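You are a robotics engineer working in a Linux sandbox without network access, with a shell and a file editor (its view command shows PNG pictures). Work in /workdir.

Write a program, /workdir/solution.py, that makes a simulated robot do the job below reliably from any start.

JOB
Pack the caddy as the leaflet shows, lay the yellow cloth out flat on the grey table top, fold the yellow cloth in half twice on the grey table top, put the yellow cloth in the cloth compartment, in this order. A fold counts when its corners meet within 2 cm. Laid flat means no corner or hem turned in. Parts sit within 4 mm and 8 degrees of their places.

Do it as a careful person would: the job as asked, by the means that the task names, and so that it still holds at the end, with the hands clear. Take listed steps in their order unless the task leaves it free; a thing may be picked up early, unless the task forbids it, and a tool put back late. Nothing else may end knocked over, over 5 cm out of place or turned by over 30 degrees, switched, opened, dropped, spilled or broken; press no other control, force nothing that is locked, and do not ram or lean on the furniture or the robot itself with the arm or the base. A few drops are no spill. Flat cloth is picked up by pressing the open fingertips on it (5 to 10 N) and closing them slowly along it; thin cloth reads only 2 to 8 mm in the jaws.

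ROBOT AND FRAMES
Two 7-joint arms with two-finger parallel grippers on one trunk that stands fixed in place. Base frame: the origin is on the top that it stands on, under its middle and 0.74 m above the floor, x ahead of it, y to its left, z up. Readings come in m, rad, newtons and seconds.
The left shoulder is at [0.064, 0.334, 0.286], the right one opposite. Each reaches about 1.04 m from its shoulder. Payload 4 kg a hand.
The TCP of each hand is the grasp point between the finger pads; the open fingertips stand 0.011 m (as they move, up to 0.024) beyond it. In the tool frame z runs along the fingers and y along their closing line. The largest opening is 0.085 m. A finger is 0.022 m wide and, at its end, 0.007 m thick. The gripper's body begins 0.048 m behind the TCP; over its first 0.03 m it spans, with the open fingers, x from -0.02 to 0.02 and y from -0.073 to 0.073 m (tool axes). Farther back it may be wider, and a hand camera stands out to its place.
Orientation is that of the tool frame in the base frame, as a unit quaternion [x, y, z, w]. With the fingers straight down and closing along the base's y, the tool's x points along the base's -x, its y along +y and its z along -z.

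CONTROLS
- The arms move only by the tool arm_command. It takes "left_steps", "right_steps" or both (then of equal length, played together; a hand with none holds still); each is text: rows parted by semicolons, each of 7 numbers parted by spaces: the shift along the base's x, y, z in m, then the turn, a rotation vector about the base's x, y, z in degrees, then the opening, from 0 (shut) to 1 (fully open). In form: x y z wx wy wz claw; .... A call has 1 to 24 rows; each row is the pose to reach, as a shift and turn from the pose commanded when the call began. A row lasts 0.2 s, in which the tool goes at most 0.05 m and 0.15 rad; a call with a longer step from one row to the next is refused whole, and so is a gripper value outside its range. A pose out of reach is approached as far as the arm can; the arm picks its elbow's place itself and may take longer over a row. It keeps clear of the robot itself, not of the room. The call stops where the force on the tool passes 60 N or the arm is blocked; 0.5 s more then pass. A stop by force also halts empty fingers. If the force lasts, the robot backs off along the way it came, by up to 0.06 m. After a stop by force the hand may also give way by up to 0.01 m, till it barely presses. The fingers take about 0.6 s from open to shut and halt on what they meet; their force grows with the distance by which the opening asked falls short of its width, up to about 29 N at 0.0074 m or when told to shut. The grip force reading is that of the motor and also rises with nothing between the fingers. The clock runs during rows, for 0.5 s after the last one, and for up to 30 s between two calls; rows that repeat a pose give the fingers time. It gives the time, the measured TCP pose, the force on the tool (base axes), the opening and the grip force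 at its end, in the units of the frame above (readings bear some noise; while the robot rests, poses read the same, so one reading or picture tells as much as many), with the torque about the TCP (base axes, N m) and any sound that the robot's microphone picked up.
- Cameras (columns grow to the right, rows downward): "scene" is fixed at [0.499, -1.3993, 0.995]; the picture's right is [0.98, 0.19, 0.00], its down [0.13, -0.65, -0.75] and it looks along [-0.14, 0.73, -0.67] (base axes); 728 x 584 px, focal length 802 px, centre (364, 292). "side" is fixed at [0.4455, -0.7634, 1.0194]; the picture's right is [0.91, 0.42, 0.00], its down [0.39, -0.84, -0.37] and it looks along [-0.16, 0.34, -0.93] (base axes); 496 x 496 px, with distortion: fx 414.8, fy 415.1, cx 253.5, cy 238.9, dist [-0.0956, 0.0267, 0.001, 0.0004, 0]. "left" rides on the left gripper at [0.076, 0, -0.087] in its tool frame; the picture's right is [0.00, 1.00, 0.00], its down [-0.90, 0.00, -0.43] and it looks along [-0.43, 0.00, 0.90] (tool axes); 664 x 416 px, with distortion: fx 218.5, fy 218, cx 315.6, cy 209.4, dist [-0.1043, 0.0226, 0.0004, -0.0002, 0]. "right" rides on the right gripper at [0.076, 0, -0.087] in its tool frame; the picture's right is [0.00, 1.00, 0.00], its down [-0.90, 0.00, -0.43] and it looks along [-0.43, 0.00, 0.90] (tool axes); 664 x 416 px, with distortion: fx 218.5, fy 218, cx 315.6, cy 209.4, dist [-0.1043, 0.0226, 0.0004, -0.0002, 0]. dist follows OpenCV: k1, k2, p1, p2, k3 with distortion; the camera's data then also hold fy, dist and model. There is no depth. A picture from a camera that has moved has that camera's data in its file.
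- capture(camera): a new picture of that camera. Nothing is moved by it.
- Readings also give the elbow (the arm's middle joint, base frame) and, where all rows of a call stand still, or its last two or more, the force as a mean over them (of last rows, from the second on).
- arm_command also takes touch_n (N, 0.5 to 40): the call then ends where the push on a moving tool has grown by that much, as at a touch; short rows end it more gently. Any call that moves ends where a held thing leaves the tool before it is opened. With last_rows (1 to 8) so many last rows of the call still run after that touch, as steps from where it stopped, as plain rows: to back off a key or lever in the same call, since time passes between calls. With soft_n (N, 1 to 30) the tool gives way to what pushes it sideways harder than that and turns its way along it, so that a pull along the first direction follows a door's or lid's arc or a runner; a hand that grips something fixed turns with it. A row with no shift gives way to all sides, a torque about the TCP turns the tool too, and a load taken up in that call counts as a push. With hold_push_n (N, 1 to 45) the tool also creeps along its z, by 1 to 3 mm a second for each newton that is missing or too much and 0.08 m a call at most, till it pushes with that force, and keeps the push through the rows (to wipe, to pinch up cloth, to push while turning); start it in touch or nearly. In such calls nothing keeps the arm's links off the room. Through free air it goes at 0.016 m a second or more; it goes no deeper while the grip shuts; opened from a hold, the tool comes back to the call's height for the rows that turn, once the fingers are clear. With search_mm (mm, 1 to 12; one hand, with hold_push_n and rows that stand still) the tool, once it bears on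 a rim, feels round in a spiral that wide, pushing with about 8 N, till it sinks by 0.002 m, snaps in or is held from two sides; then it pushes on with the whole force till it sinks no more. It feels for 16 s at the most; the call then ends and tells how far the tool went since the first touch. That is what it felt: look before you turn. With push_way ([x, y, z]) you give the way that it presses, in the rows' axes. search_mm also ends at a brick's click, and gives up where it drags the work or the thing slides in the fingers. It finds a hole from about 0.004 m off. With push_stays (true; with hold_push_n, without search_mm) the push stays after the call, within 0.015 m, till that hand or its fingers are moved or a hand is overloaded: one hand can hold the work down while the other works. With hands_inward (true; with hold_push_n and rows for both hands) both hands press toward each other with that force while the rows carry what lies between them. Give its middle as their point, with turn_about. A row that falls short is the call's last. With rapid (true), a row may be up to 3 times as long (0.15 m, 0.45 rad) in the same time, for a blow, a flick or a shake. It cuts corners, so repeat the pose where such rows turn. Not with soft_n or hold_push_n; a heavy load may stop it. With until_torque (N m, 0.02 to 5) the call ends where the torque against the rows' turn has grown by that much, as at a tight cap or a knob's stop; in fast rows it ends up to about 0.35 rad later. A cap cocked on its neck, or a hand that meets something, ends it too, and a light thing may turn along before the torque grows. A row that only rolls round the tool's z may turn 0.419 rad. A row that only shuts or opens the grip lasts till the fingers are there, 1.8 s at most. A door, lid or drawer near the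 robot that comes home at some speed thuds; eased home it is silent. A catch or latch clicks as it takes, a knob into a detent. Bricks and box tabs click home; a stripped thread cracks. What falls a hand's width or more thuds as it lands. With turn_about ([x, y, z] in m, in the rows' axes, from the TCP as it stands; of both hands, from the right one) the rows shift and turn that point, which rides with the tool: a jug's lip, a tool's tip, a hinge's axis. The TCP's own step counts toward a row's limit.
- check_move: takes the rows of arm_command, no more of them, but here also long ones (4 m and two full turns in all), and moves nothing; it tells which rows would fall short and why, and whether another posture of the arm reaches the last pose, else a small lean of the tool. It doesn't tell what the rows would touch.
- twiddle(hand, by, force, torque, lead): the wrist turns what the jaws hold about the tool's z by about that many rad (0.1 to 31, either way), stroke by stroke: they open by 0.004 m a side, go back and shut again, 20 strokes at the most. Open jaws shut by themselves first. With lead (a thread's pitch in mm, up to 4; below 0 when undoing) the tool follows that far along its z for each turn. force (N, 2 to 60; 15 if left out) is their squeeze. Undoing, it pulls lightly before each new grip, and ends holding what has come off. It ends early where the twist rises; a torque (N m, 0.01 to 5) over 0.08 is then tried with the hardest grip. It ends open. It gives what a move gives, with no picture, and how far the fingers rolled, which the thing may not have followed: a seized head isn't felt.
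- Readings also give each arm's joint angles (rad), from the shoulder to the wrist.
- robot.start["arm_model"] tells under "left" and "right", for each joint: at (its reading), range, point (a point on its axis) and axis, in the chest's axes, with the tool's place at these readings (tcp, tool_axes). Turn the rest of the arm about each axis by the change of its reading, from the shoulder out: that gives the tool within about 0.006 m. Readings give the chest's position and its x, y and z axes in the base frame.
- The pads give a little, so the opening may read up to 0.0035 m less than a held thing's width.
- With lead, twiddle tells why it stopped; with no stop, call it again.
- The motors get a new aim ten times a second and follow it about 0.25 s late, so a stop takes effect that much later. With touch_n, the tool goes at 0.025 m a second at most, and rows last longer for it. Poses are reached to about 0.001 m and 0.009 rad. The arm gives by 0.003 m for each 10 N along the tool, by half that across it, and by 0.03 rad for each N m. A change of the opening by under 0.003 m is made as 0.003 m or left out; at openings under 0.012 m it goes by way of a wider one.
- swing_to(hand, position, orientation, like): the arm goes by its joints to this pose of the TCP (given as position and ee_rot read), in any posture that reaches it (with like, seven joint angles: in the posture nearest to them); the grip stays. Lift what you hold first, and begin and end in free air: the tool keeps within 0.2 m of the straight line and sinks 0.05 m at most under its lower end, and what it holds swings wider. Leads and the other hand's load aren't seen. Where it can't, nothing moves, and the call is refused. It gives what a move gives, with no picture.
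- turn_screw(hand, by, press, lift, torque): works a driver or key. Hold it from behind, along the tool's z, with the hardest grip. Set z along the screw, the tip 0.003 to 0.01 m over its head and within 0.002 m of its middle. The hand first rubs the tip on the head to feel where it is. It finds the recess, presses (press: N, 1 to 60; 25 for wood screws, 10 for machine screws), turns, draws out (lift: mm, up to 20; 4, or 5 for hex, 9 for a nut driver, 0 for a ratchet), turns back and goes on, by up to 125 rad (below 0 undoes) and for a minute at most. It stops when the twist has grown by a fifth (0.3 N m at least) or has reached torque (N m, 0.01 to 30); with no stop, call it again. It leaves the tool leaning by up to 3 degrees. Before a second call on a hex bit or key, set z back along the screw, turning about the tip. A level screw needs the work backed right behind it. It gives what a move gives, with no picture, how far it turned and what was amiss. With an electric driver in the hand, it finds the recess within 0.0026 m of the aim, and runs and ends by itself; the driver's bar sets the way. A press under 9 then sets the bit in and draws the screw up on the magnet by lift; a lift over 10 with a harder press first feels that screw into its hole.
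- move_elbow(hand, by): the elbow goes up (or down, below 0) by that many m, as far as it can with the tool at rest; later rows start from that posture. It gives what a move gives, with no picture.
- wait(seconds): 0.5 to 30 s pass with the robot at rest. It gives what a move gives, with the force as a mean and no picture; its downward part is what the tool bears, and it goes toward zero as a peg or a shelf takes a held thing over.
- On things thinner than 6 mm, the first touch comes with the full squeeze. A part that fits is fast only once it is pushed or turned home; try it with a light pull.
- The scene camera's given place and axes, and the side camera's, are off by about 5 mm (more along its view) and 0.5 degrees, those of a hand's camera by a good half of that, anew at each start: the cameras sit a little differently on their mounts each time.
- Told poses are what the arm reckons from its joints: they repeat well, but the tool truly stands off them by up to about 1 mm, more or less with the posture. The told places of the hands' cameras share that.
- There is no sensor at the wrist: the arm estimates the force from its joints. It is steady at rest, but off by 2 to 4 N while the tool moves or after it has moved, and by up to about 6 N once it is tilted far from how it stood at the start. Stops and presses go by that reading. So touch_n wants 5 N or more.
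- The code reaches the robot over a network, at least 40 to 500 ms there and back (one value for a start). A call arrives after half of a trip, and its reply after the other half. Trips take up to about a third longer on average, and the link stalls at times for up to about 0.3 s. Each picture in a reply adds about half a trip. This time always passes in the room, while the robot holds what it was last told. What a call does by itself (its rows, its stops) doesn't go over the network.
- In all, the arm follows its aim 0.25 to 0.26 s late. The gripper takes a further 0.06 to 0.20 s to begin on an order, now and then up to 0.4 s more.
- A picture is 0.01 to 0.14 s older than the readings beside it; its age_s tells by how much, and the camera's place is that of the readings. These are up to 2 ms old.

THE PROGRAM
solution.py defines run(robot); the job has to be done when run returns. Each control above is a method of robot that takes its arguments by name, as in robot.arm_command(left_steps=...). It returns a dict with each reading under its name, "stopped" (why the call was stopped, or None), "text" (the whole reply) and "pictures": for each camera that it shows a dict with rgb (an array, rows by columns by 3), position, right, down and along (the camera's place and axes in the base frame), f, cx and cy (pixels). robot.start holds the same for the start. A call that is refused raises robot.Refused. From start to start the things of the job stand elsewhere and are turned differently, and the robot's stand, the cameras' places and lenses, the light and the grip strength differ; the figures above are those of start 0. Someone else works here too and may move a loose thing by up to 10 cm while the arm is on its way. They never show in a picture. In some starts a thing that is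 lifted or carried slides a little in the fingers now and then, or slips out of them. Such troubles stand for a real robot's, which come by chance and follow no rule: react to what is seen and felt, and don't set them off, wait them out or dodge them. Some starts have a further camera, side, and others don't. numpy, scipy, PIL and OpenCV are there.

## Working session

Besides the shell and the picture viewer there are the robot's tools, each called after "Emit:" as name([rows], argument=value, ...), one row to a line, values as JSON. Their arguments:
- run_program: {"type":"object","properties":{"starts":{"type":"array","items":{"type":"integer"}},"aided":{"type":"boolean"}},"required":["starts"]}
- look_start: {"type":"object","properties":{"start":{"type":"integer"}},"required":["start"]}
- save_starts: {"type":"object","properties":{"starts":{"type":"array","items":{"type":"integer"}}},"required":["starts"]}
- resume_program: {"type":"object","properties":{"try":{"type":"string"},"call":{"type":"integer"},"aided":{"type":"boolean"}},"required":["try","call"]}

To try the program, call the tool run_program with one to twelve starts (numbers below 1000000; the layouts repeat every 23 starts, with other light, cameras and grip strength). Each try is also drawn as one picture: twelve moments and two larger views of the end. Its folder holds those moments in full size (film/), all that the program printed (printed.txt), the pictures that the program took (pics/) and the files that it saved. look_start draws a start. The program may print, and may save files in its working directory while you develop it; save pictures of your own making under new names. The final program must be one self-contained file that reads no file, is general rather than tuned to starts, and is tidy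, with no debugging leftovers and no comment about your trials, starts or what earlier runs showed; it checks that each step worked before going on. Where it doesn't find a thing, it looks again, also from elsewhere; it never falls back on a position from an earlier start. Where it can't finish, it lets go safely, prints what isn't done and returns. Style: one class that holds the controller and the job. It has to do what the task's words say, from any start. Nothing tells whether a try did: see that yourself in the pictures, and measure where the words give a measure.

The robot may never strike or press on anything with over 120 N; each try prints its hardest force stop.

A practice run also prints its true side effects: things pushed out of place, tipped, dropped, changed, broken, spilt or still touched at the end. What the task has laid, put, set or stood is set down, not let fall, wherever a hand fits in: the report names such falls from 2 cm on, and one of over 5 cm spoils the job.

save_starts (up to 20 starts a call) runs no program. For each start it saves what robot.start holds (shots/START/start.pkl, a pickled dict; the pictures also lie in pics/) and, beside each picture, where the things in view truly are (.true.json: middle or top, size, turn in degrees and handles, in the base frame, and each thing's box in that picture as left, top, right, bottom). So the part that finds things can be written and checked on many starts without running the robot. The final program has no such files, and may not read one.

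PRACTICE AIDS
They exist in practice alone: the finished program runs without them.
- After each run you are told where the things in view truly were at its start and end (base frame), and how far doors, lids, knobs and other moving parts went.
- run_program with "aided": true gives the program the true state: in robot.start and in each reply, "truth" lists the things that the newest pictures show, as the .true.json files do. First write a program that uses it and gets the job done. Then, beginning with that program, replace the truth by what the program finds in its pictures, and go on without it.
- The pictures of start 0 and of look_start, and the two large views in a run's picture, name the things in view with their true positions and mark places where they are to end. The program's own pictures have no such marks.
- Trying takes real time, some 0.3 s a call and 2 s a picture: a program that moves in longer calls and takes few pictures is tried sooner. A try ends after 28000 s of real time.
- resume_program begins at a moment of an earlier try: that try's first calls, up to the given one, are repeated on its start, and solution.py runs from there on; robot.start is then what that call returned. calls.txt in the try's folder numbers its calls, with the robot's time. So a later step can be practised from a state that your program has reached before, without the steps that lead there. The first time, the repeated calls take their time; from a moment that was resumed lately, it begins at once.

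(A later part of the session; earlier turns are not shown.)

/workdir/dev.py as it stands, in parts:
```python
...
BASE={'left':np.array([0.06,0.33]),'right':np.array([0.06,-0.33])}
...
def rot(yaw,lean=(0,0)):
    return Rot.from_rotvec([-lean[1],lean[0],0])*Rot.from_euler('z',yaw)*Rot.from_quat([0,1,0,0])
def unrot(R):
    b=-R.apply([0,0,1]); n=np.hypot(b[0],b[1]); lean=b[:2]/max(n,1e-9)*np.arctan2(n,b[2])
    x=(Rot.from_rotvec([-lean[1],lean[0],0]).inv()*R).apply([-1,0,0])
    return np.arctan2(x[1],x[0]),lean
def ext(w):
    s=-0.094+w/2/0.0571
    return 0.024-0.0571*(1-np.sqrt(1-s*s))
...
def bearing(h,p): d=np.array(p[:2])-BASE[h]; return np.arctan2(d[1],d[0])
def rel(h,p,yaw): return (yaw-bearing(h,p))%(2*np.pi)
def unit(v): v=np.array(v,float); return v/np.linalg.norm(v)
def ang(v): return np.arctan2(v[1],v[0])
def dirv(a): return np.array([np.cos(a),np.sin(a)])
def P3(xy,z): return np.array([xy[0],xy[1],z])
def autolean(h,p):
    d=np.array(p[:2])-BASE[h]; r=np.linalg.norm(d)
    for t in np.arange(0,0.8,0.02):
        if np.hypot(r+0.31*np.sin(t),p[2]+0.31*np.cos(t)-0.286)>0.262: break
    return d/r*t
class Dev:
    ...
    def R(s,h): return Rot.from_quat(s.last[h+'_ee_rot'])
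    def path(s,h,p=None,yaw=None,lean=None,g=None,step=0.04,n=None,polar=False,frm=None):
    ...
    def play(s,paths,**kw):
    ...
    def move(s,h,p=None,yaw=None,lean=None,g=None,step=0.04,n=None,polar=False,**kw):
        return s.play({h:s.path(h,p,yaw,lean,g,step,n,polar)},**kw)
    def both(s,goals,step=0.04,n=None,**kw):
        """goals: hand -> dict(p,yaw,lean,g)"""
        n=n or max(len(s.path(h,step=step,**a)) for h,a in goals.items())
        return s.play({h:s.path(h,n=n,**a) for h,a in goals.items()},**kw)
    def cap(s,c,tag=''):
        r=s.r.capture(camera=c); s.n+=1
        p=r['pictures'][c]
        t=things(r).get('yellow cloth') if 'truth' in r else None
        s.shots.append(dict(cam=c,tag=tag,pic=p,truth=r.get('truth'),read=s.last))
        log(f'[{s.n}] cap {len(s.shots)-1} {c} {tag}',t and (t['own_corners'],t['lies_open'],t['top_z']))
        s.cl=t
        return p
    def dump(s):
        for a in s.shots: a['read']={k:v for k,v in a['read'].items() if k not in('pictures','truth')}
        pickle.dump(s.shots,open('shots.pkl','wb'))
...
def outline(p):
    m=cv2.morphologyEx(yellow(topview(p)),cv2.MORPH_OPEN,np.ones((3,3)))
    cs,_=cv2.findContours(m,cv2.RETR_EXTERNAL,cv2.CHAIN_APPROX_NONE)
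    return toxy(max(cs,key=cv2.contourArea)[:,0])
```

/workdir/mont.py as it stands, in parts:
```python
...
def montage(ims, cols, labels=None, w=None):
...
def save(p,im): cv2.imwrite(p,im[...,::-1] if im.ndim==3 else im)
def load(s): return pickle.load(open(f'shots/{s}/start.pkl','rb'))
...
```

View /workdir/v/a.png

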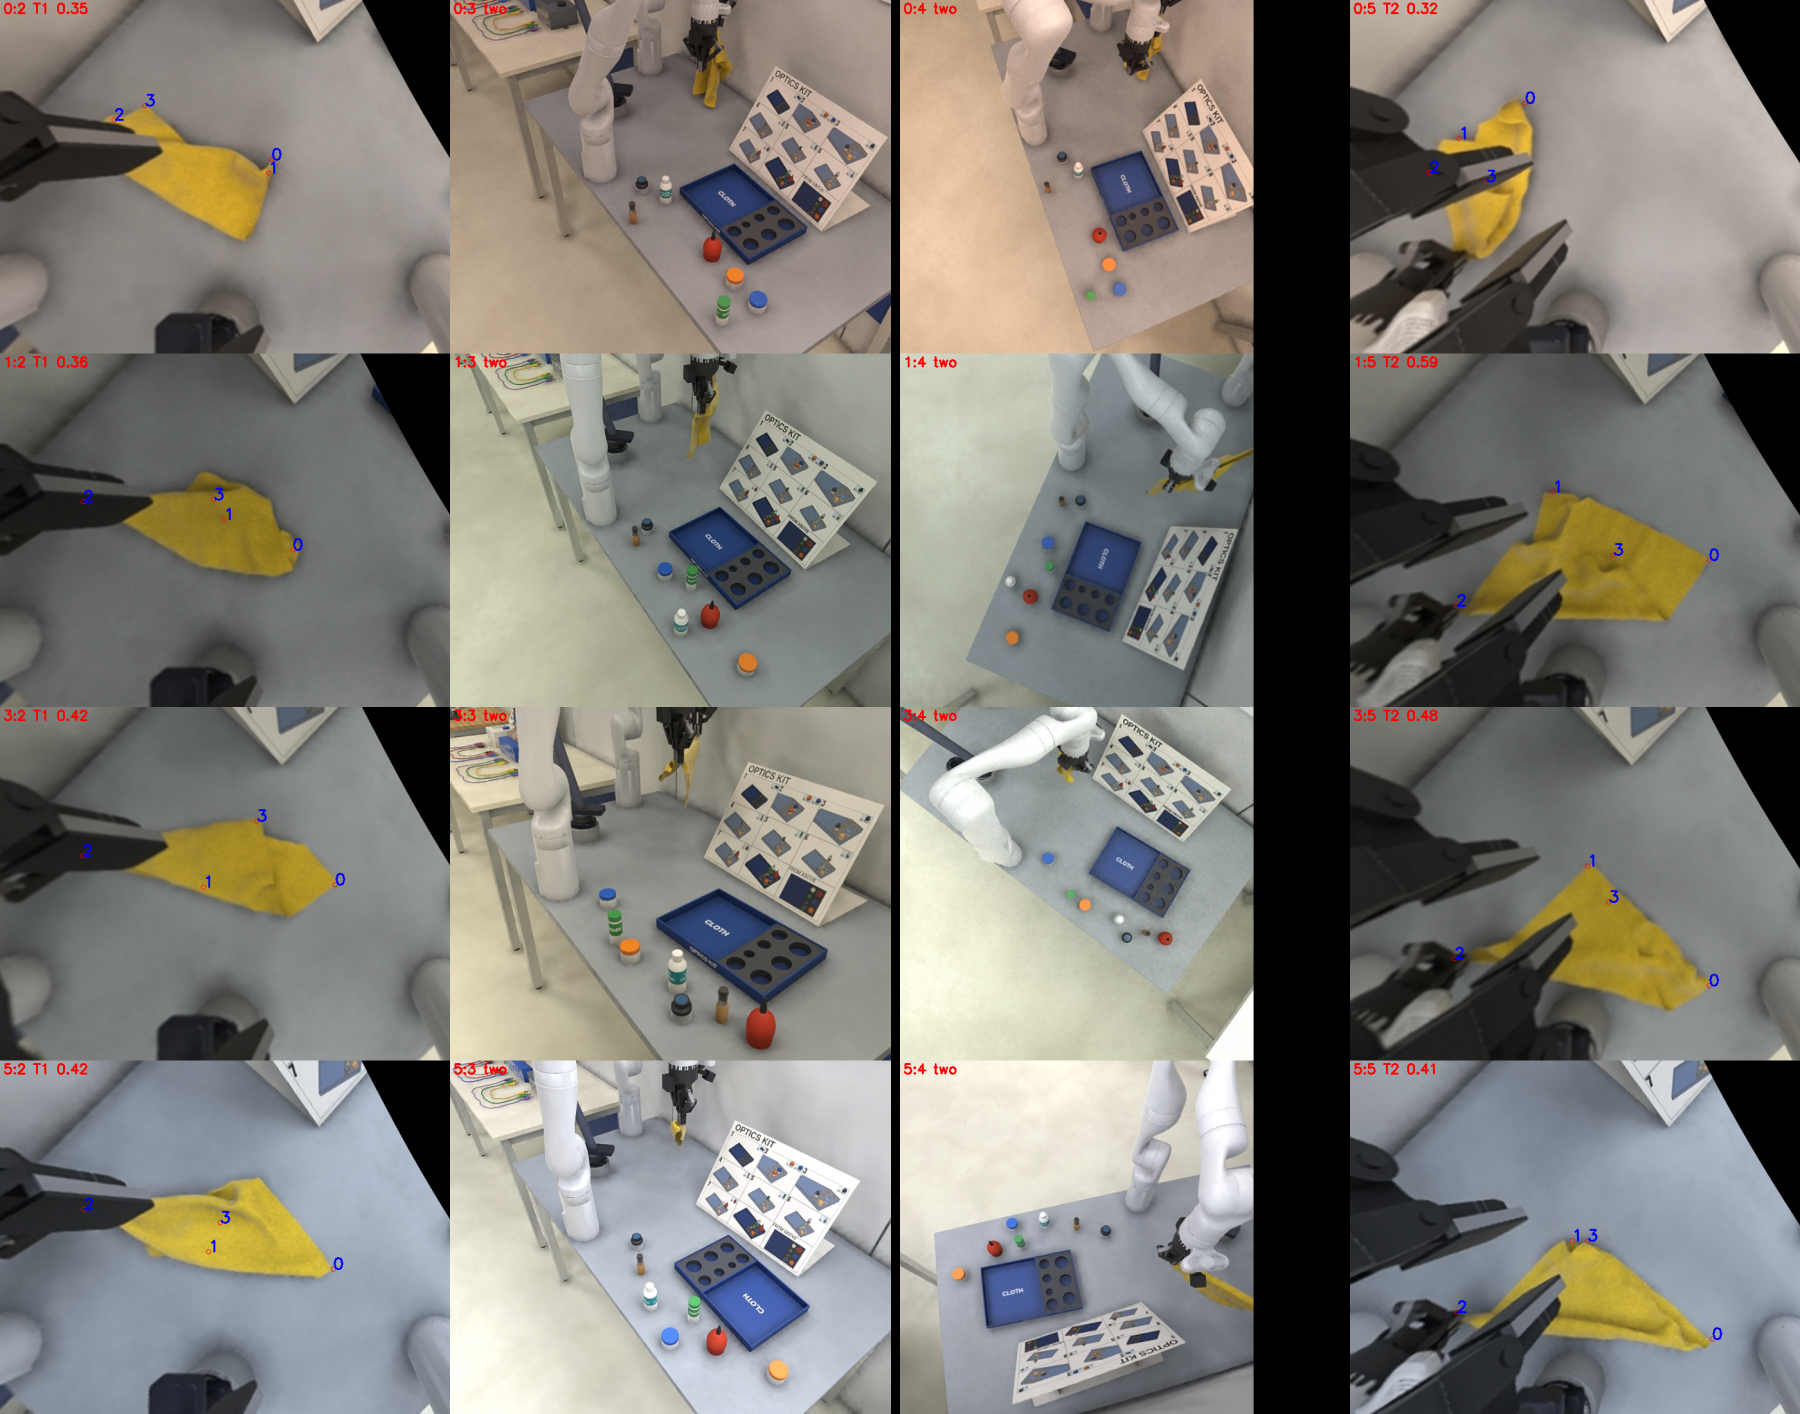

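```bash
cd /workdir; cat >> dev.py <<'E'
def pickyaw(h,p,a,pref=2.0):
    c=[a,a+np.pi]
    return min(c,key=lambda y:abs(rel(h,p,y)-pref))
def look(d,h='left',c=(0.21,-0.02),tag='T',z=0.29):
    o='right' if h=='left' else 'left'
    park={'left':[0.36,0.17,0.35],'right':[0.33,-0.42,0.33]}[o]
    y=np.radians(90 if h=='left' else 180)
    p=P3(np.array(c)+dirv(y)*0.02,z)
    a=d.path(h,p,y,(0,0),0.085,polar=True); b=d.path(o,park,None,(0,0),polar=True)
    n=max(len(a),len(b))
    d.play({h:d.path(h,p,y,(0,0),0.085,polar=True,n=n),o:d.path(o,park,bearing(o,park)+2.0,(0,0),polar=True,n=n)})
    pic=d.cap(h,tag); return outline(pic)
def own(d): return np.array(d.cl['own_corners'])
def pinch2(d,G,w=0.03,push=7,n=8,ztip=0.0):
    """G: hand -> (xy,yaw)"""
    A={}
    for h,(xy,yaw) in G.items():
        lean=autolean(h,P3(xy,0.025)); A[h]=(P3(xy,0.011*np.sin(np.linalg.norm(lean)))-rot(yaw,lean).apply([0,0,ext(w)]),yaw,lean)
    d.both({h:dict(p=p+[0,0,0.1],yaw=y,lean=l,g=w,polar=True) for h,(p,y,l) in A.items()})
    d.both({h:dict(p=p+[0,0,0.002],yaw=y,lean=l) for h,(p,y,l) in A.items()})
    d.both({h:dict() for h in A},n=4,hold_push_n=push)
    d.both({h:dict(g=0) for h in A},n=n,hold_push_n=push)
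    return [d.last[h+'_width'] for h in A]
E
cat > solution.py <<'E'
import sys, os, traceback
sys.path.insert(0,'/workdir')
from dev import *
def job(d):
    d.move('left',g=0.03,n=2); d.move('left',P3(d.p('left'),0.15))
    o=look(d,'right',tag='T0'); C=own(d)[:,:2]
    G={}
    for h,i in(('left',1),('right',0)):
        c=C[i]; near=o[np.linalg.norm(o-c,axis=1)<0.05]; v=unit(near.mean(0)-c)
        G[h]=(c+v*0.025,pickyaw(h,c,ang(v)))
    pinch2(d,G,0.026)
    d.cap('left','g');d.cap('right','g')
    d.both({h:dict(p=P3(d.p(h),0.12)) for h in H})
    dist=0.24; ml=np.array([0.36,-0.01])
    ys={h:unrot(d.R(h))[0] for h in H}
    turn=np.pi/2-ang(d.p('left')-d.p('right'))
    d.both({'left':dict(p=P3(ml+[0,dist/2],0.36),yaw=ys['left']+turn,lean=(0,0)),'right':dict(p=P3(ml-[0,dist/2],0.36),yaw=ys['right']+turn,lean=(0,0))}); d.cap('side','two'); d.cap('left','two')
    d.both({h:dict(p=P3(d.p(h),0.27)) for h in H})
    ml=np.array([0.10,-0.01]); a=P3(ml+[0,dist/2],0.032); b=P3(ml-[0,dist/2],0.032)
    d.both({'left':dict(p=a,lean=autolean('left',a)),'right':dict(p=b,lean=autolean('right',b))},step=0.03)
    d.cap('side','laid')
    d.both({h:dict(g=0.03) for h in H},n=3)
    d.both({h:dict(p=P3(d.p(h),0.15)) for h in H})
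    look(d,'right',tag='T1')
def run(robot):
    d=Dev(robot)
    try: job(d)
    except Exception: traceback.print_exc()
    d.dump()
E
tail -1 runs/005_start3/calls.txt;tail -1 runs/005_start1/calls.txt
```

```text
28 53.1 s capture
28 52.3 s capture
```

Emit:
resume_program(try="005_start3", call=28, aided=true)

```text
start 3: the program ran to its end; ended at 100 s after 21 calls; force stops 0; side effects: none; picture: runs/006_start3/film.png
truly, at the start (base frame, m): optics caddy middle [0.528, -0.461, 0.014], turned -39.0 degrees; air blower middle [0.582, -0.714, 0.049], turned -143.0 degrees; lens cleaner bottle middle [0.425, -0.621, 0.044], turned 12.0 degrees; swab tube middle [0.269, -0.511, 0.04], turned 87.0 degrees; lens brush middle [0.515, -0.684, 0.037], turned 127.0 degrees; magnifying loupe middle [0.445, -0.691, 0.022], turned 52.0 degrees; blue cover glass pot middle [0.202, -0.368, 0.018], turned 156.0 degrees; orange cover glass pot middle [0.312, -0.554, 0.018], turned 126.0 degrees; yellow cloth middle [0.17, -0.186, 0.019], its own corners [[0.081, -0.141, 0.001], [0.176, -0.189, 0.001], [0.301, -0.207, 0.001], [0.15, -0.268, 0.001]], 23% lying open; grey table top top [0.354, -0.212, 0.0], turned -45.0 degrees; cloth compartment top [0.48, -0.422, 0.006], turned -39.0 degrees; leaflet middle [0.624, -0.158, 0.133], turned -44.0 degrees
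truly, at the end (base frame, m): optics caddy middle [0.528, -0.461, 0.014], turned -39.0 degrees; air blower middle [0.582, -0.714, 0.049], turned -143.0 degrees; lens cleaner bottle middle [0.425, -0.621, 0.044], turned 12.0 degrees; swab tube middle [0.269, -0.511, 0.04], turned 87.0 degrees; lens brush middle [0.515, -0.684, 0.037], turned 127.0 degrees; magnifying loupe middle [0.445, -0.691, 0.022], turned 52.0 degrees; blue cover glass pot middle [0.202, -0.368, 0.018], turned 156.0 degrees; orange cover glass pot middle [0.312, -0.554, 0.018], turned 126.0 degrees; yellow cloth middle [0.24, -0.083, 0.011], its own corners [[0.072, -0.149, 0.002], [0.319, -0.133, 0.003], [0.297, -0.074, 0.002], [0.286, -0.147, 0.003]], 33% lying open; grey table top top [0.354, -0.212, 0.0], turned -45.0 degrees; cloth compartment top [0.48, -0.422, 0.006], turned -39.0 degrees
```

Emit:
resume_program(try="005_start1", call=28, aided=true)

```text
start 1: the program ran to its end; ended at 82 s after 21 calls; force stops 0; side effects: none; picture: runs/007_start1/film.png
truly, at the start (base frame, m): optics caddy middle [0.478, -0.413, 0.014], turned -44.0 degrees; air blower middle [0.458, -0.642, 0.049], turned -95.0 degrees; lens cleaner bottle middle [0.391, -0.681, 0.044], turned -72.0 degrees; swab tube middle [0.394, -0.546, 0.04], turned 126.0 degrees; lens brush middle [0.202, -0.426, 0.037], turned -111.0 degrees; magnifying loupe middle [0.222, -0.365, 0.022], turned 23.0 degrees; blue cover glass pot middle [0.315, -0.522, 0.018], turned 127.0 degrees; orange cover glass pot middle [0.558, -0.744, 0.018], turned -14.0 degrees; yellow cloth middle [0.204, -0.168, 0.019], its own corners [[0.109, -0.147, 0.001], [0.204, -0.171, 0.001], [0.333, -0.166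, 0.001], [0.2, -0.229, 0.001]], 21% lying open; grey table top top [0.354, -0.212, 0.0], turned -45.0 degrees; cloth compartment top [0.433, -0.37, 0.006], turned -44.0 degrees; leaflet middle [0.634, -0.201, 0.133], turned -47.0 degrees
truly, at the end (base frame, m): optics caddy middle [0.478, -0.413, 0.014], turned -44.0 degrees; air blower middle [0.458, -0.642, 0.049], turned -95.0 degrees; lens cleaner bottle middle [0.391, -0.681, 0.044], turned -72.0 degrees; swab tube middle [0.394, -0.546, 0.04], turned 126.0 degrees; lens brush middle [0.202, -0.426, 0.037], turned -111.0 degrees; magnifying loupe middle [0.222, -0.365, 0.022], turned 23.0 degrees; blue cover glass pot middle [0.315, -0.522, 0.018], turned 127.0 degrees; orange cover glass pot middle [0.558, -0.744, 0.018], turned -14.0 degrees; yellow cloth middle [0.264, 0.126, 0.014], its own corners [[0.268, 0.192, 0.001], [0.092, 0.139, 0.001], [0.32, 0.182, 0.001], [0.296, 0.082, 0.011]], 36% lying open; grey table top top [0.354, -0.212, 0.0], turned -45.0 degrees; cloth compartment top [0.433, -0.37, 0.006], turned -44.0 degrees
```

```bash
cd /workdir; ls -lt --time-style=full-iso runs | head -3; python3 top.py '00[67]' 4 ; cut -c1-210 runs/006*/log.txt | tail -32
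```

```text
total 36
drwxr-xr-x 4 agent agent 4096 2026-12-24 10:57:06.040443938 +0000 007_start1
drwxr-xr-x 4 agent agent 4096 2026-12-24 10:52:11.128431499 +0000 006_start3
[2] t=56.3 rt=2.1 left p=[0.1101, 0.1631, 0.1505] e=[0.2 0.4 0.5] ae=0.3 F=[0.8, -0.6, -2.7] w=0.0295 gf=0.0 q=[1.4, 0.2, 0.1, 2.3, -0.0, 0.9, 0.3] 
[3] t=59.2 rt=3.2 right p=[0.1903, -0.0197, 0.2897] e=[ 0.3  0.3 -0.3] ae=0.4 F=[-1.7, 0.9, 0.0] w=0.0851 gf=0.0 q=[0.7, 0.1, -0.6, 1.8, 0.1, 1.2, -1.3] 
[3] t=59.2 rt=3.2 left p=[0.3596, 0.1701, 0.349] e=[-0.4  0.1 -1. ] ae=0.5 F=[1.3, -0.2, 0.2] w=0.0295 gf=0.0 q=[0.9, 0.1, 0.4, 1.7, -0.0, 1.4, 1.2] 
[4] cap 0 right T0 ([[0.067, -0.208, 0.001], [0.253, -0.019, 0.004], [0.108, 0.191, 0.017], [0.197, -0.053, 0.003]], 0.49, 0.025)
[5] t=63.2 rt=3.8 left p=[0.2278, -0.017, 0.1234] e=[-0.3 -0.7 -0.1] ae=0.3 F=[0.6, -1.2, 0.7] w=0.0268 gf=0.1 q=[1.2, 0.4, 0.0, 2.0, -0.0, 0.7, 2.2] 
[5] t=63.2 rt=3.8 right p=[0.0722, -0.1751, 0.126] e=[-0.4 -0.3  0.1] ae=0.3 F=[1.3, 1.1, 0.5] w=0.0259 gf=0.1 q=[0.8, 0.4, -0.8, 2.3, 0.3, 0.9, -0.5] 
[6] t=64.6 rt=3.1 left p=[0.228, -0.0159, 0.0259] e=[-0.1  0.4  0.4] ae=0.5 F=[0.6, 0.0, -0.7] w=0.0268 gf=0.1 q=[1.1, 0.6, 0.0, 2.1, -0.1, 0.4, 2.2] 
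[6] t=64.6 rt=3.1 right p=[0.0725, -0.1751, 0.0282] e=[-0.1 -0.3  0.3] ae=0.5 F=[-0.1, -0.4, 0.8] w=0.0259 gf=0.1 q=[1.1, 0.7, -0.6, 2.4, 0.6, 0.6, -0.8] 
[7] t=66.2 rt=5.1 left p=[0.2283, -0.0164, 0.0249] e=[ 0.3 -0.5 -1. ] ae=0.0 F=[-0.8, 1.1, 7.8] w=0.0268 gf=0.1 q=[1.1, 0.6, 0.0, 2.1, -0.1, 0.4, 2.2] 
[7] t=66.2 rt=5.1 right p=[0.0729, -0.1754, 0.0278] e=[ 0.4 -0.3 -0.4] ae=0.3 F=[0.5, 0.2, 8.4] w=0.0265 gf=0.6 q=[1.1, 0.7, -0.6, 2.4, 0.6, 0.6, -0.8] 
[8] t=79.6 rt=52.8 left p=[0.2293, -0.0171, 0.0251] e=[ 1.  -0.7  0.2] ae=0.5 F=[1.4, -0.3, 6.3] w=0.0007 gf=42.8 q=[1.1, 0.6, 0.0, 2.1, -0.0, 0.4, 2.2] 
[8] t=79.6 rt=52.9 right p=[0.0722, -0.1751, 0.0275] e=[-0.7  0.3 -0.3] ae=0.3 F=[-0.5, 1.0, 8.0] w=0.002 gf=3.3 q=[1.1, 0.7, -0.6, 2.4, 0.6, 0.6, -0.8] 
[9] cap 1 left g ([[0.07, -0.213, 0.003], [0.255, -0.017, 0.004], [0.141, 0.185, 0.017], [0.199, -0.058, 0.005]], 0.46, 0.031)
[10] cap 2 right g ([[0.07, -0.213, 0.003], [0.255, -0.017, 0.004], [0.141, 0.185, 0.017], [0.199, -0.058, 0.005]], 0.46, 0.031)
[11] t=82.0 rt=8.6 left p=[0.2284, -0.0162, 0.1173] e=[-0.9  0.9 -2.7] ae=0.2 F=[0.2, 1.1, -0.6] w=0.0007 gf=42.7 q=[1.1, 0.4, 0.0, 2.0, -0.0, 0.7, 2.1] 
[11] t=82.0 rt=8.6 right p=[0.0726, -0.1761, 0.1183] e=[ 0.4 -1.  -1.7] ae=0.1 F=[-0.4, 0.2, -1.2] w=0.002 gf=2.9 q=[0.8, 0.4, -0.8, 2.3, 0.3, 0.9, -0.5] 
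[12] t=85.3 rt=17.8 left p=[0.3599, 0.1106, 0.3587] e=[-0.1  0.6 -1.3] ae=0.3 F=[0.0, 0.5, -0.5] w=0.0 gf=34.7 q=[0.9, 0.1, 0.3, 1.5, -0.0, 1.5, 1.9] stopped in row 10 (left hand): the held thing left the tool;
[12] t=85.3 rt=17.8 right p=[0.3606, -0.1296, 0.36] e=[0.6 0.4 0. ] ae=0.5 F=[-0.8, 0.8, -0.6] w=0.002 gf=3.4 q=[-0.2, 0.2, -0.9, 1.5, 0.2, 1.5, 1.4] stopped in row 10 (left hand): the held thing left the tool;
[13] cap 3 side two ([[0.364, -0.153, 0.318], [0.364, -0.122, 0.105], [0.312, -0.081, 0.001], [0.348, -0.162, 0.088]], 0.16, 0.343)
[14] cap 4 left two ([[0.363, -0.154, 0.32], [0.372, -0.142, 0.107], [0.306, -0.041, 0.001], [0.42, -0.13, 0.098]], 0.11, 0.343)
[15] t=87.6 rt=5.5 left p=[0.3605, 0.1105, 0.2694] e=[ 0.6 -0.1 -0.6] ae=0.2 F=[-0.4, 0.3, 0.6] w=0.0 gf=34.2 q=[0.8, 0.2, 0.2, 1.8, -0.1, 1.2, 1.9] 
[15] t=87.6 rt=5.5 right p=[0.3595, -0.1293, 0.2703] e=[-1.1  0.3  0.3] ae=0.2 F=[-0.1, -0.4, -1.6] w=0.002 gf=3.3 q=[-0.1, 0.3, -0.9, 1.8, 0.2, 1.2, 1.3] 
[16] t=91.0 rt=15.8 left p=[0.0991, 0.1102, 0.0334] e=[-0.9  0.2  1.4] ae=0.1 F=[0.1, -0.4, -0.8] w=0.0 gf=34.4 q=[1.4, 0.5, 0.0, 2.5, -0.1, 0.3, 1.2] 
[16] t=91.0 rt=15.8 right p=[0.1006, -0.1308, 0.0318] e=[ 0.6 -0.8 -0.2] ae=0.2 F=[0.1, -0.4, -1.9] w=0.002 gf=3.0 q=[1.0, 0.6, -0.5, 2.5, 0.7, 0.4, 0.0] 
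[17] cap 5 side laid ([[0.116, -0.156, 0.001], [0.318, -0.131, 0.002], [0.297, -0.074, 0.002], [0.286, -0.147, 0.004]], 0.31, 0.031)
[18] t=93.6 rt=6.7 left p=[0.0994, 0.1104, 0.0331] e=[ 0.3  0.2 -0.3] ae=0.2 F=[1.6, -0.4, -0.4] w=0.0301 gf=0.0 q=[1.4, 0.5, 0.0, 2.5, -0.1, 0.3, 1.2] 
[18] t=93.6 rt=6.7 right p=[0.1009, -0.1306, 0.0319] e=[0.3 0.2 0.1] ae=0.1 F=[0.0, -0.2, -2.1] w=0.0295 gf=0.1 q=[1.0, 0.6, -0.5, 2.5, 0.7, 0.4, 0.0] 
[19] t=95.0 rt=4.0 left p=[0.0989, 0.1108, 0.1502] e=[-0.5  0.4  0.2] ae=0.2 F=[1.3, -0.3, 0.9] w=0.0301 gf=0.1 q=[1.5, 0.1, 0.1, 2.3, -0.0, 0.8, 1.1] 
[19] t=95.0 rt=4.0 right p=[0.1011, -0.1302, 0.1501] e=[0.2 0.4 0.1] ae=0.3 F=[-0.5, 0.5, -1.8] w=0.0295 gf=0.0 q=[0.6, 0.3, -0.9, 2.3, 0.3, 0.9, 0.4] 
[20] t=99.4 rt=4.7 right p=[0.1902, -0.0201, 0.29] e=[ 0.2 -0.1  0. ] ae=0.5 F=[0.4, 1.7, -0.6] w=0.0851 gf=0.1 q=[0.7, 0.1, -0.6, 1.8, 0.1, 1.2, -1.2] 
[20] t=99.4 rt=4.7 left p=[0.3605, 0.1698, 0.3495] e=[ 0.5 -0.2 -0.5] ae=0.5 F=[1.1, -0.6, -0.9] w=0.0301 gf=0.0 q=[1.0, 0.1, 0.5, 1.7, -0.0, 1.4, 1.2] 
[21] cap 6 right T1 ([[0.072, -0.149, 0.002], [0.319, -0.133, 0.003], [0.297, -0.074, 0.002], [0.286, -0.147, 0.003]], 0.33, 0.03)
```

View /workdir/v/a.png

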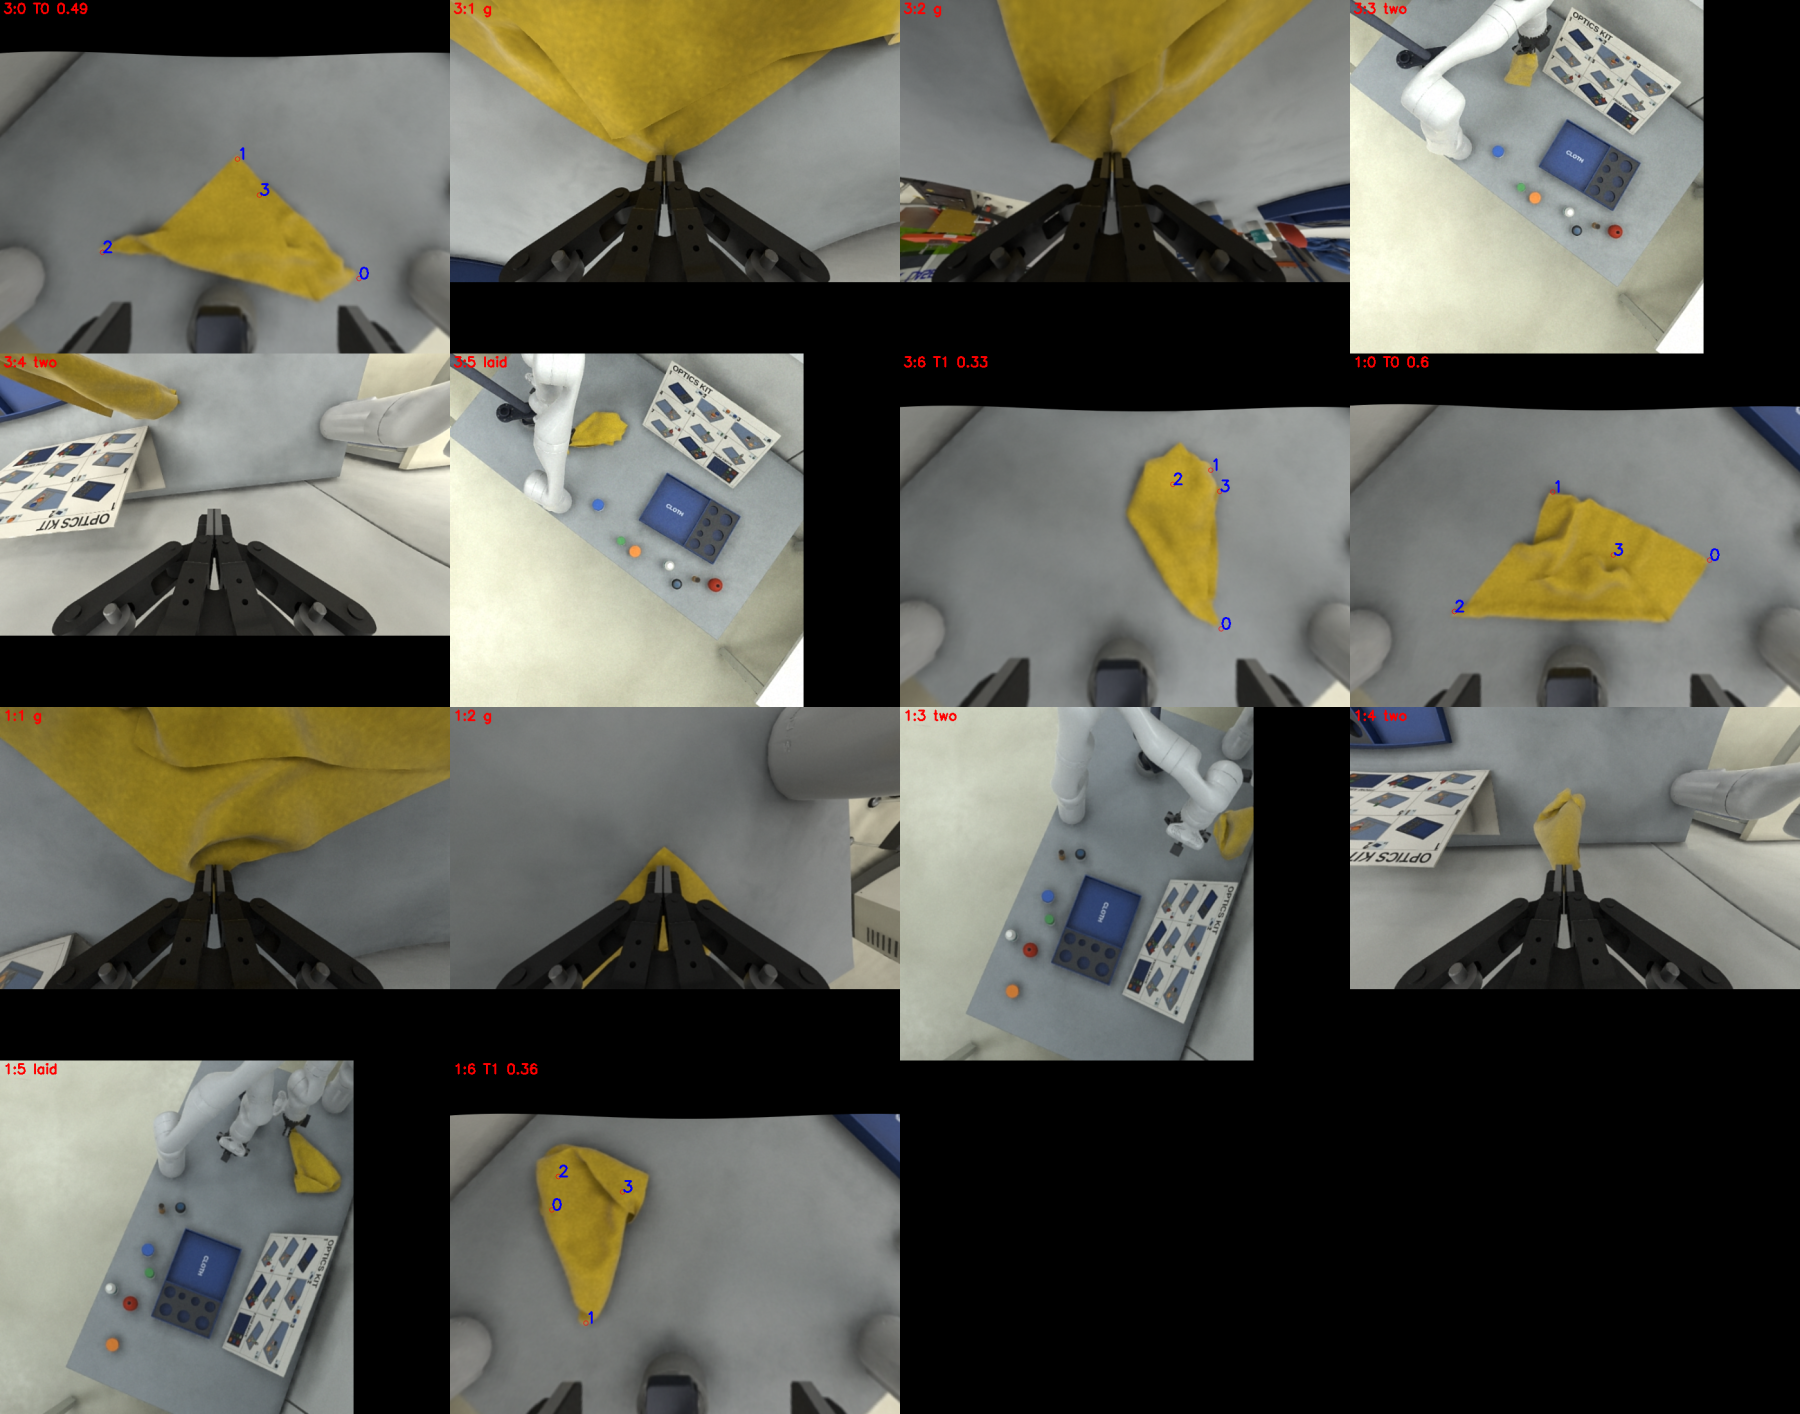

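```bash
cd /workdir; cut -c1-150 runs/007*/log.txt | sed -n 6,18p; python3 -c "
from mont import *
ims=[]
for r,i in(('007_start1',1),('007_start1',2),('006_start3',1),('006_start3',2)):
    S=pickle.load(open(f'runs/{r}/shots.pkl','rb')); ims.append(cv2.resize(S[i]['pic']['rgb'][60:320,160:480],None,fx=2.5,fy=2.5,interpolation=cv2.INTER_CUBIC))
save('v/a.png',montage(ims,2))"
```

```text
[5] t=61.0 rt=3.0 left p=[0.2607, 0.0251, 0.1234] e=[-1.  -0.9 -0.1] ae=0.4 F=[4.0, 2.0, 0.6] w=0.0268 gf=0.0 q=[1.0, 0.4, -0.0, 2.1, 0.0, 0.7, 1.8] 
[5] t=61.0 rt=3.0 right p=[0.1759, -0.1802, 0.1252] e=[-0.4 -0.1 -0.3] ae=0.2 F=[-0.1, 1.2, 0.7] w=0.026 gf=0.0 q=[1.0, 0.3, 0.1, 2.3, -0.0, 0.8, -2.2
[6] t=62.2 rt=2.0 left p=[0.2617, 0.0264, 0.0253] e=[ 0.   0.4 -0.2] ae=0.4 F=[2.5, 1.5, 0.3] w=0.0268 gf=0.1 q=[1.0, 0.6, -0.0, 2.1, 0.0, 0.4, 1.8] 
[6] t=62.2 rt=2.0 right p=[0.1768, -0.1795, 0.0289] e=[0.5 0.6 1.4] ae=0.2 F=[0.3, 2.3, 10.9] w=0.0264 gf=0.1 q=[0.9, 0.6, 0.1, 2.4, -0.1, 0.4, -2.1] 
[7] t=64.1 rt=5.7 left p=[0.2619, 0.0262, 0.0251] e=[ 0.2 -0.2 -0.2] ae=0.4 F=[0.7, 2.4, 7.1] w=0.0252 gf=0.2 q=[1.0, 0.6, -0.0, 2.1, 0.0, 0.4, 1.8] 
[7] t=64.1 rt=5.7 right p=[0.1763, -0.1798, 0.0292] e=[-0.5 -0.3  0.3] ae=0.2 F=[-1.0, 2.6, 6.1] w=0.026 gf=0.2 q=[0.9, 0.6, 0.0, 2.4, -0.1, 0.4, -2.1
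[8] t=67.7 rt=11.0 left p=[0.2628, 0.0256, 0.0253] e=[ 0.9 -0.6  0.2] ae=0.4 F=[3.0, 2.2, 9.3] w=0.0012 gf=19.5 q=[1.0, 0.6, -0.0, 2.1, 0.0, 0.4, 1.8]
[8] t=67.7 rt=11.0 right p=[0.1764, -0.1799, 0.0259] e=[ 0.1 -0.1 -3.3] ae=0.2 F=[-1.8, 1.6, 7.1] w=0.0 gf=16.1 q=[0.9, 0.6, 0.0, 2.4, -0.1, 0.4, -2.1
[9] cap 1 left g ([[0.177, -0.209, 0.001], [0.29, 0.042, 0.012], [0.099, 0.188, 0.009], [0.187, -0.059, 0.004]], 0.6, 0.022)
[10] cap 2 right g ([[0.177, -0.209, 0.001], [0.29, 0.042, 0.012], [0.099, 0.188, 0.009], [0.187, -0.059, 0.004]], 0.6, 0.022)
[11] t=69.1 rt=4.3 left p=[0.2619, 0.0272, 0.1168] e=[-0.9  1.6 -3.2] ae=0.2 F=[1.9, 3.0, -4.1] w=0.0012 gf=20.2 q=[1.0, 0.4, -0.0, 2.1, 0.0, 0.7, 1.8
[11] t=69.1 rt=4.3 right p=[0.1759, -0.1802, 0.1195] e=[-0.5 -0.3 -0.5] ae=0.5 F=[-1.8, -0.4, 0.3] w=0.0 gf=16.3 q=[1.0, 0.3, 0.1, 2.4, -0.0, 0.8, -2.
[12] t=71.2 rt=9.5 left p=[0.3604, 0.1096, 0.3603] e=[ 0.4 -0.4  0.3] ae=0.3 F=[1.0, 1.1, -1.5] w=0.0008 gf=19.6 q=[0.7, 0.1, 0.1, 1.5, -0.0, 1.5, 1.8
```

View /workdir/v/a.png

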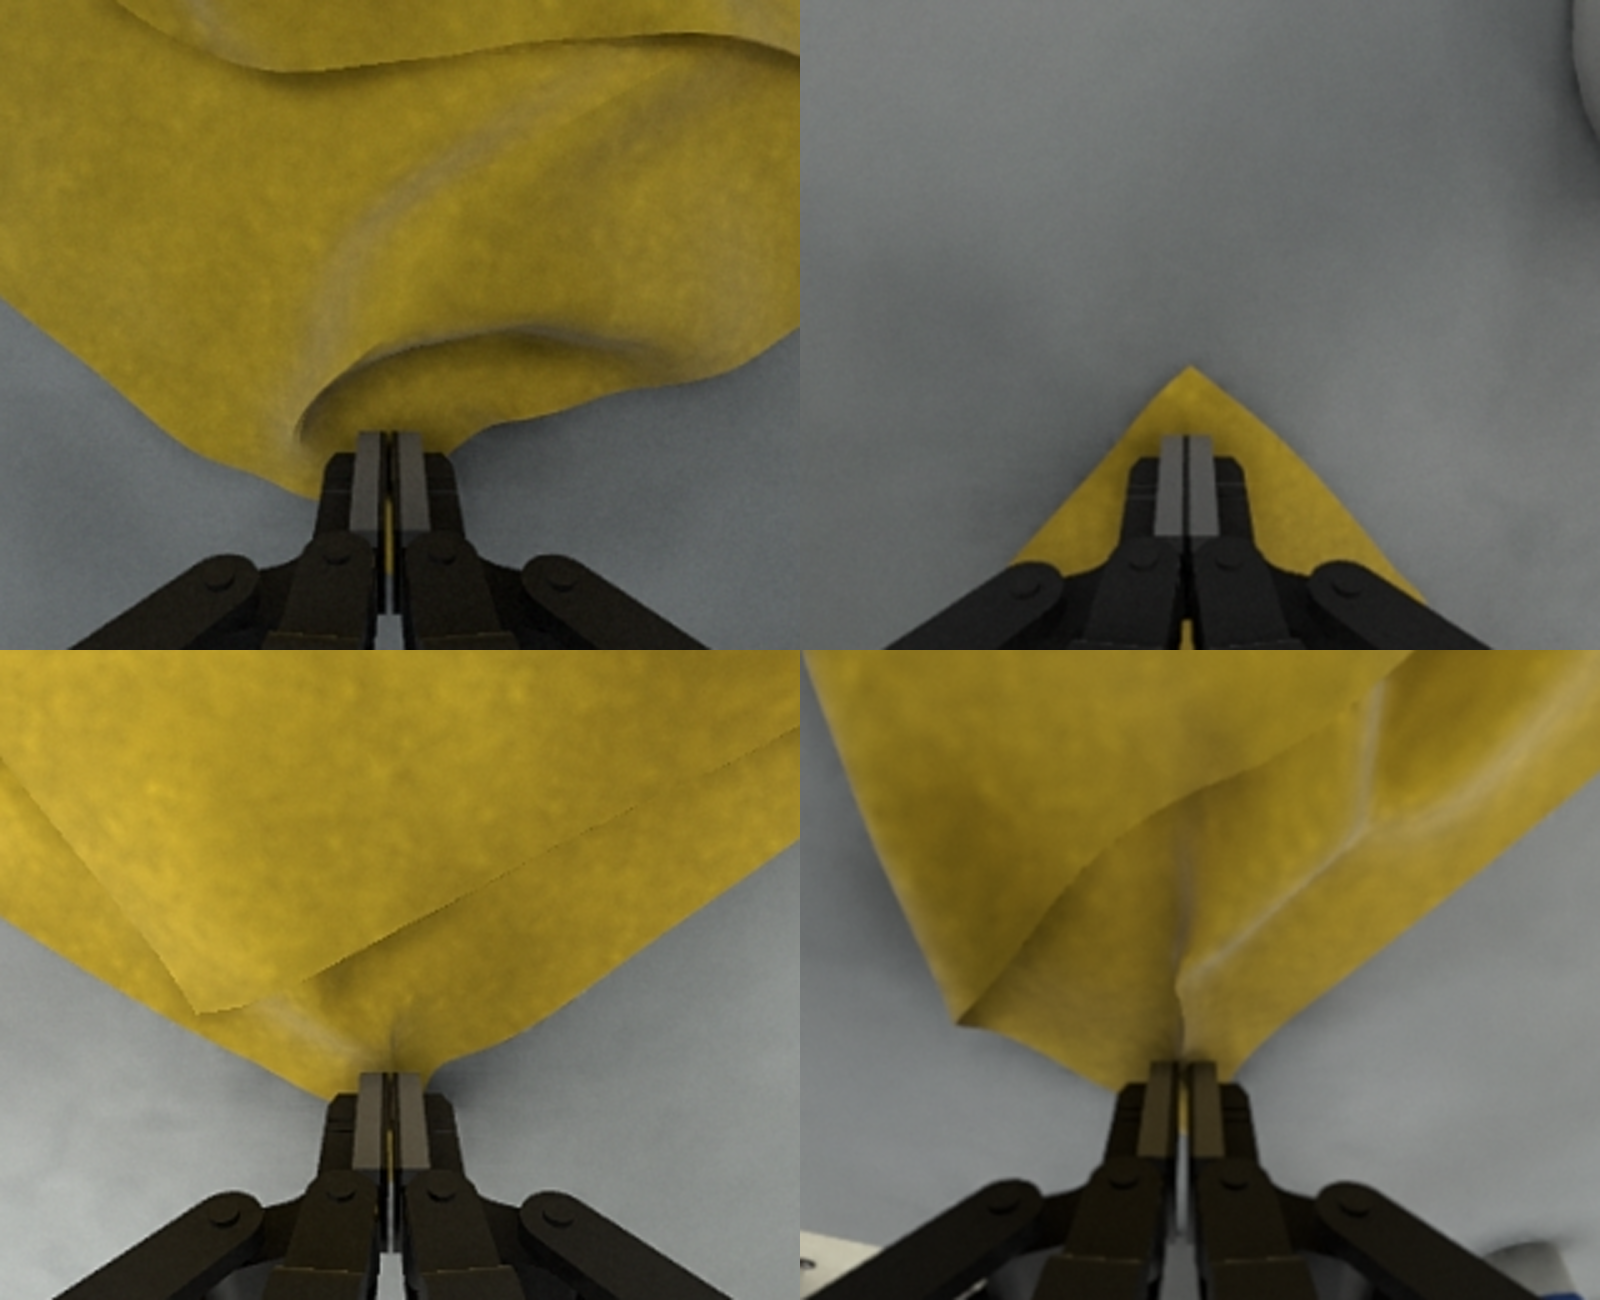

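```bash
cd /workdir; cat >> dev.py <<'E'
def pitchlean(h,p,yaw):
    d=np.array(p[:2])-BASE[h]; e=dirv(yaw); e=e*np.sign(e@d)
    for t in np.arange(0,0.7,0.02):
        if np.hypot(np.linalg.norm(d+0.31*np.sin(t)*e),p[2]+0.31*np.cos(t)-0.286)>0.258: break
    return e*t
def pinch2(d,G,w=0.04,push=7,n=6,hover=0.08):
    """G: hand -> (xy,yaw)"""
    A={}
    for h,(xy,yaw) in G.items():
        lean=pitchlean(h,P3(xy,0.025),yaw); A[h]=(P3(xy,0.011*np.sin(np.linalg.norm(lean)))-rot(yaw,lean).apply([0,0,ext(w)]),yaw,lean)
    if hover: d.both({h:dict(p=p+[0,0,hover],yaw=y,lean=l,g=w,polar=True) for h,(p,y,l) in A.items()})
    d.both({h:dict(p=p+[0,0,0.002],yaw=y,lean=l,g=w) for h,(p,y,l) in A.items()})
    gs=[w,w]+list(np.linspace(w,0.008,n)[1:])+[0]
    d.play({h:[(d.p(h),d.R(h),g) for g in gs] for h in A},hold_push_n=push)
    return [d.last[h+'_width'] for h in A]
E
cat > solution.py <<'E'
import sys, os, traceback
sys.path.insert(0,'/workdir')
from dev import *
def job(d):
    d.move('left',g=0.03,n=2); d.move('left',P3(d.p('left'),0.15))
    o=look(d,'right',tag='T0'); C=own(d)[:,:2]
    G={}
    for h,i in(('left',1),('right',0)):
        c=C[i]; near=o[np.linalg.norm(o-c,axis=1)<0.05]; v=unit(near.mean(0)-c)
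        G[h]=(c+v*0.03,pickyaw(h,c,ang(v)))
    pinch2(d,G,0.04)
    d.cap('left','g');d.cap('right','g')
    d.both({h:dict(p=P3(d.p(h),0.12)) for h in H})
    dist=0.235; ml=np.array([0.36,-0.01])
    ys={h:unrot(d.R(h))[0] for h in H}
    turn=np.pi/2-ang(d.p('left')-d.p('right'))
    d.both({'left':dict(p=P3(ml+[0,dist/2],0.36),yaw=ys['left']+turn,lean=(0,0)),'right':dict(p=P3(ml-[0,dist/2],0.36),yaw=ys['right']+turn,lean=(0,0))}); d.cap('side','two'); d.cap('left','two')
    d.both({h:dict(p=P3(d.p(h),0.27)) for h in H})
    ml=np.array([0.10,-0.01]); a=P3(ml+[0,dist/2],0.03); b=P3(ml-[0,dist/2],0.03)
    d.both({'left':dict(p=a,lean=autolean('left',a)),'right':dict(p=b,lean=autolean('right',b))},step=0.03)
    d.cap('side','laid')
    d.both({h:dict(g=0.04) for h in H},n=3)
    d.both({h:dict(p=P3(d.p(h),0.15)) for h in H})
    look(d,'right',tag='T1')
def run(robot):
    d=Dev(robot)
    try: job(d)
    except Exception: traceback.print_exc()
    d.dump()
E
```

```text
(no output)
```

Emit:
resume_program(try="005_start1", call=28, aided=true)

```text
start 1: the program ran to its end; ended at 83 s after 20 calls; force stops 0; side effects: none; picture: runs/008_start1/film.png
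truly, at the start (base frame, m): optics caddy middle [0.478, -0.413, 0.014], turned -44.0 degrees; air blower middle [0.458, -0.642, 0.049], turned -95.0 degrees; lens cleaner bottle middle [0.391, -0.681, 0.044], turned -72.0 degrees; swab tube middle [0.394, -0.546, 0.04], turned 126.0 degrees; lens brush middle [0.202, -0.426, 0.037], turned -111.0 degrees; magnifying loupe middle [0.222, -0.365, 0.022], turned 23.0 degrees; blue cover glass pot middle [0.315, -0.522, 0.018], turned 127.0 degrees; orange cover glass pot middle [0.558, -0.744, 0.018], turned -14.0 degrees; yellow cloth middle [0.204, -0.168, 0.019], its own corners [[0.109, -0.147, 0.001], [0.204, -0.171, 0.001], [0.333, -0.166, 0.001], [0.2, -0.229, 0.001]], 21% lying open; grey table top top [0.354, -0.212, 0.0], turned -45.0 degrees; cloth compartment top [0.433, -0.37, 0.006], turned -44.0 degrees; leaflet middle [0.634, -0.201, 0.133], turned -47.0 degrees
truly, at the end (base frame, m): optics caddy middle [0.478, -0.413, 0.014], turned -44.0 degrees; air blower middle [0.458, -0.642, 0.049], turned -95.0 degrees; lens cleaner bottle middle [0.391, -0.681, 0.044], turned -72.0 degrees; swab tube middle [0.394, -0.546, 0.04], turned 126.0 degrees; lens brush middle [0.202, -0.426, 0.037], turned -111.0 degrees; magnifying loupe middle [0.222, -0.365, 0.022], turned 23.0 degrees; blue cover glass pot middle [0.315, -0.522, 0.018], turned 127.0 degrees; orange cover glass pot middle [0.558, -0.744, 0.018], turned -14.0 degrees; yellow cloth middle [0.181, 0.001, 0.003], its own corners [[0.135, -0.144, 0.001], [0.117, 0.116, 0.04], [0.297, 0.158, 0.005], [0.307, -0.125, 0.008]], 74% lying open; grey table top top [0.354, -0.212, 0.0], turned -45.0 degrees; cloth compartment top [0.433, -0.37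, 0.006], turned -44.0 degrees
```

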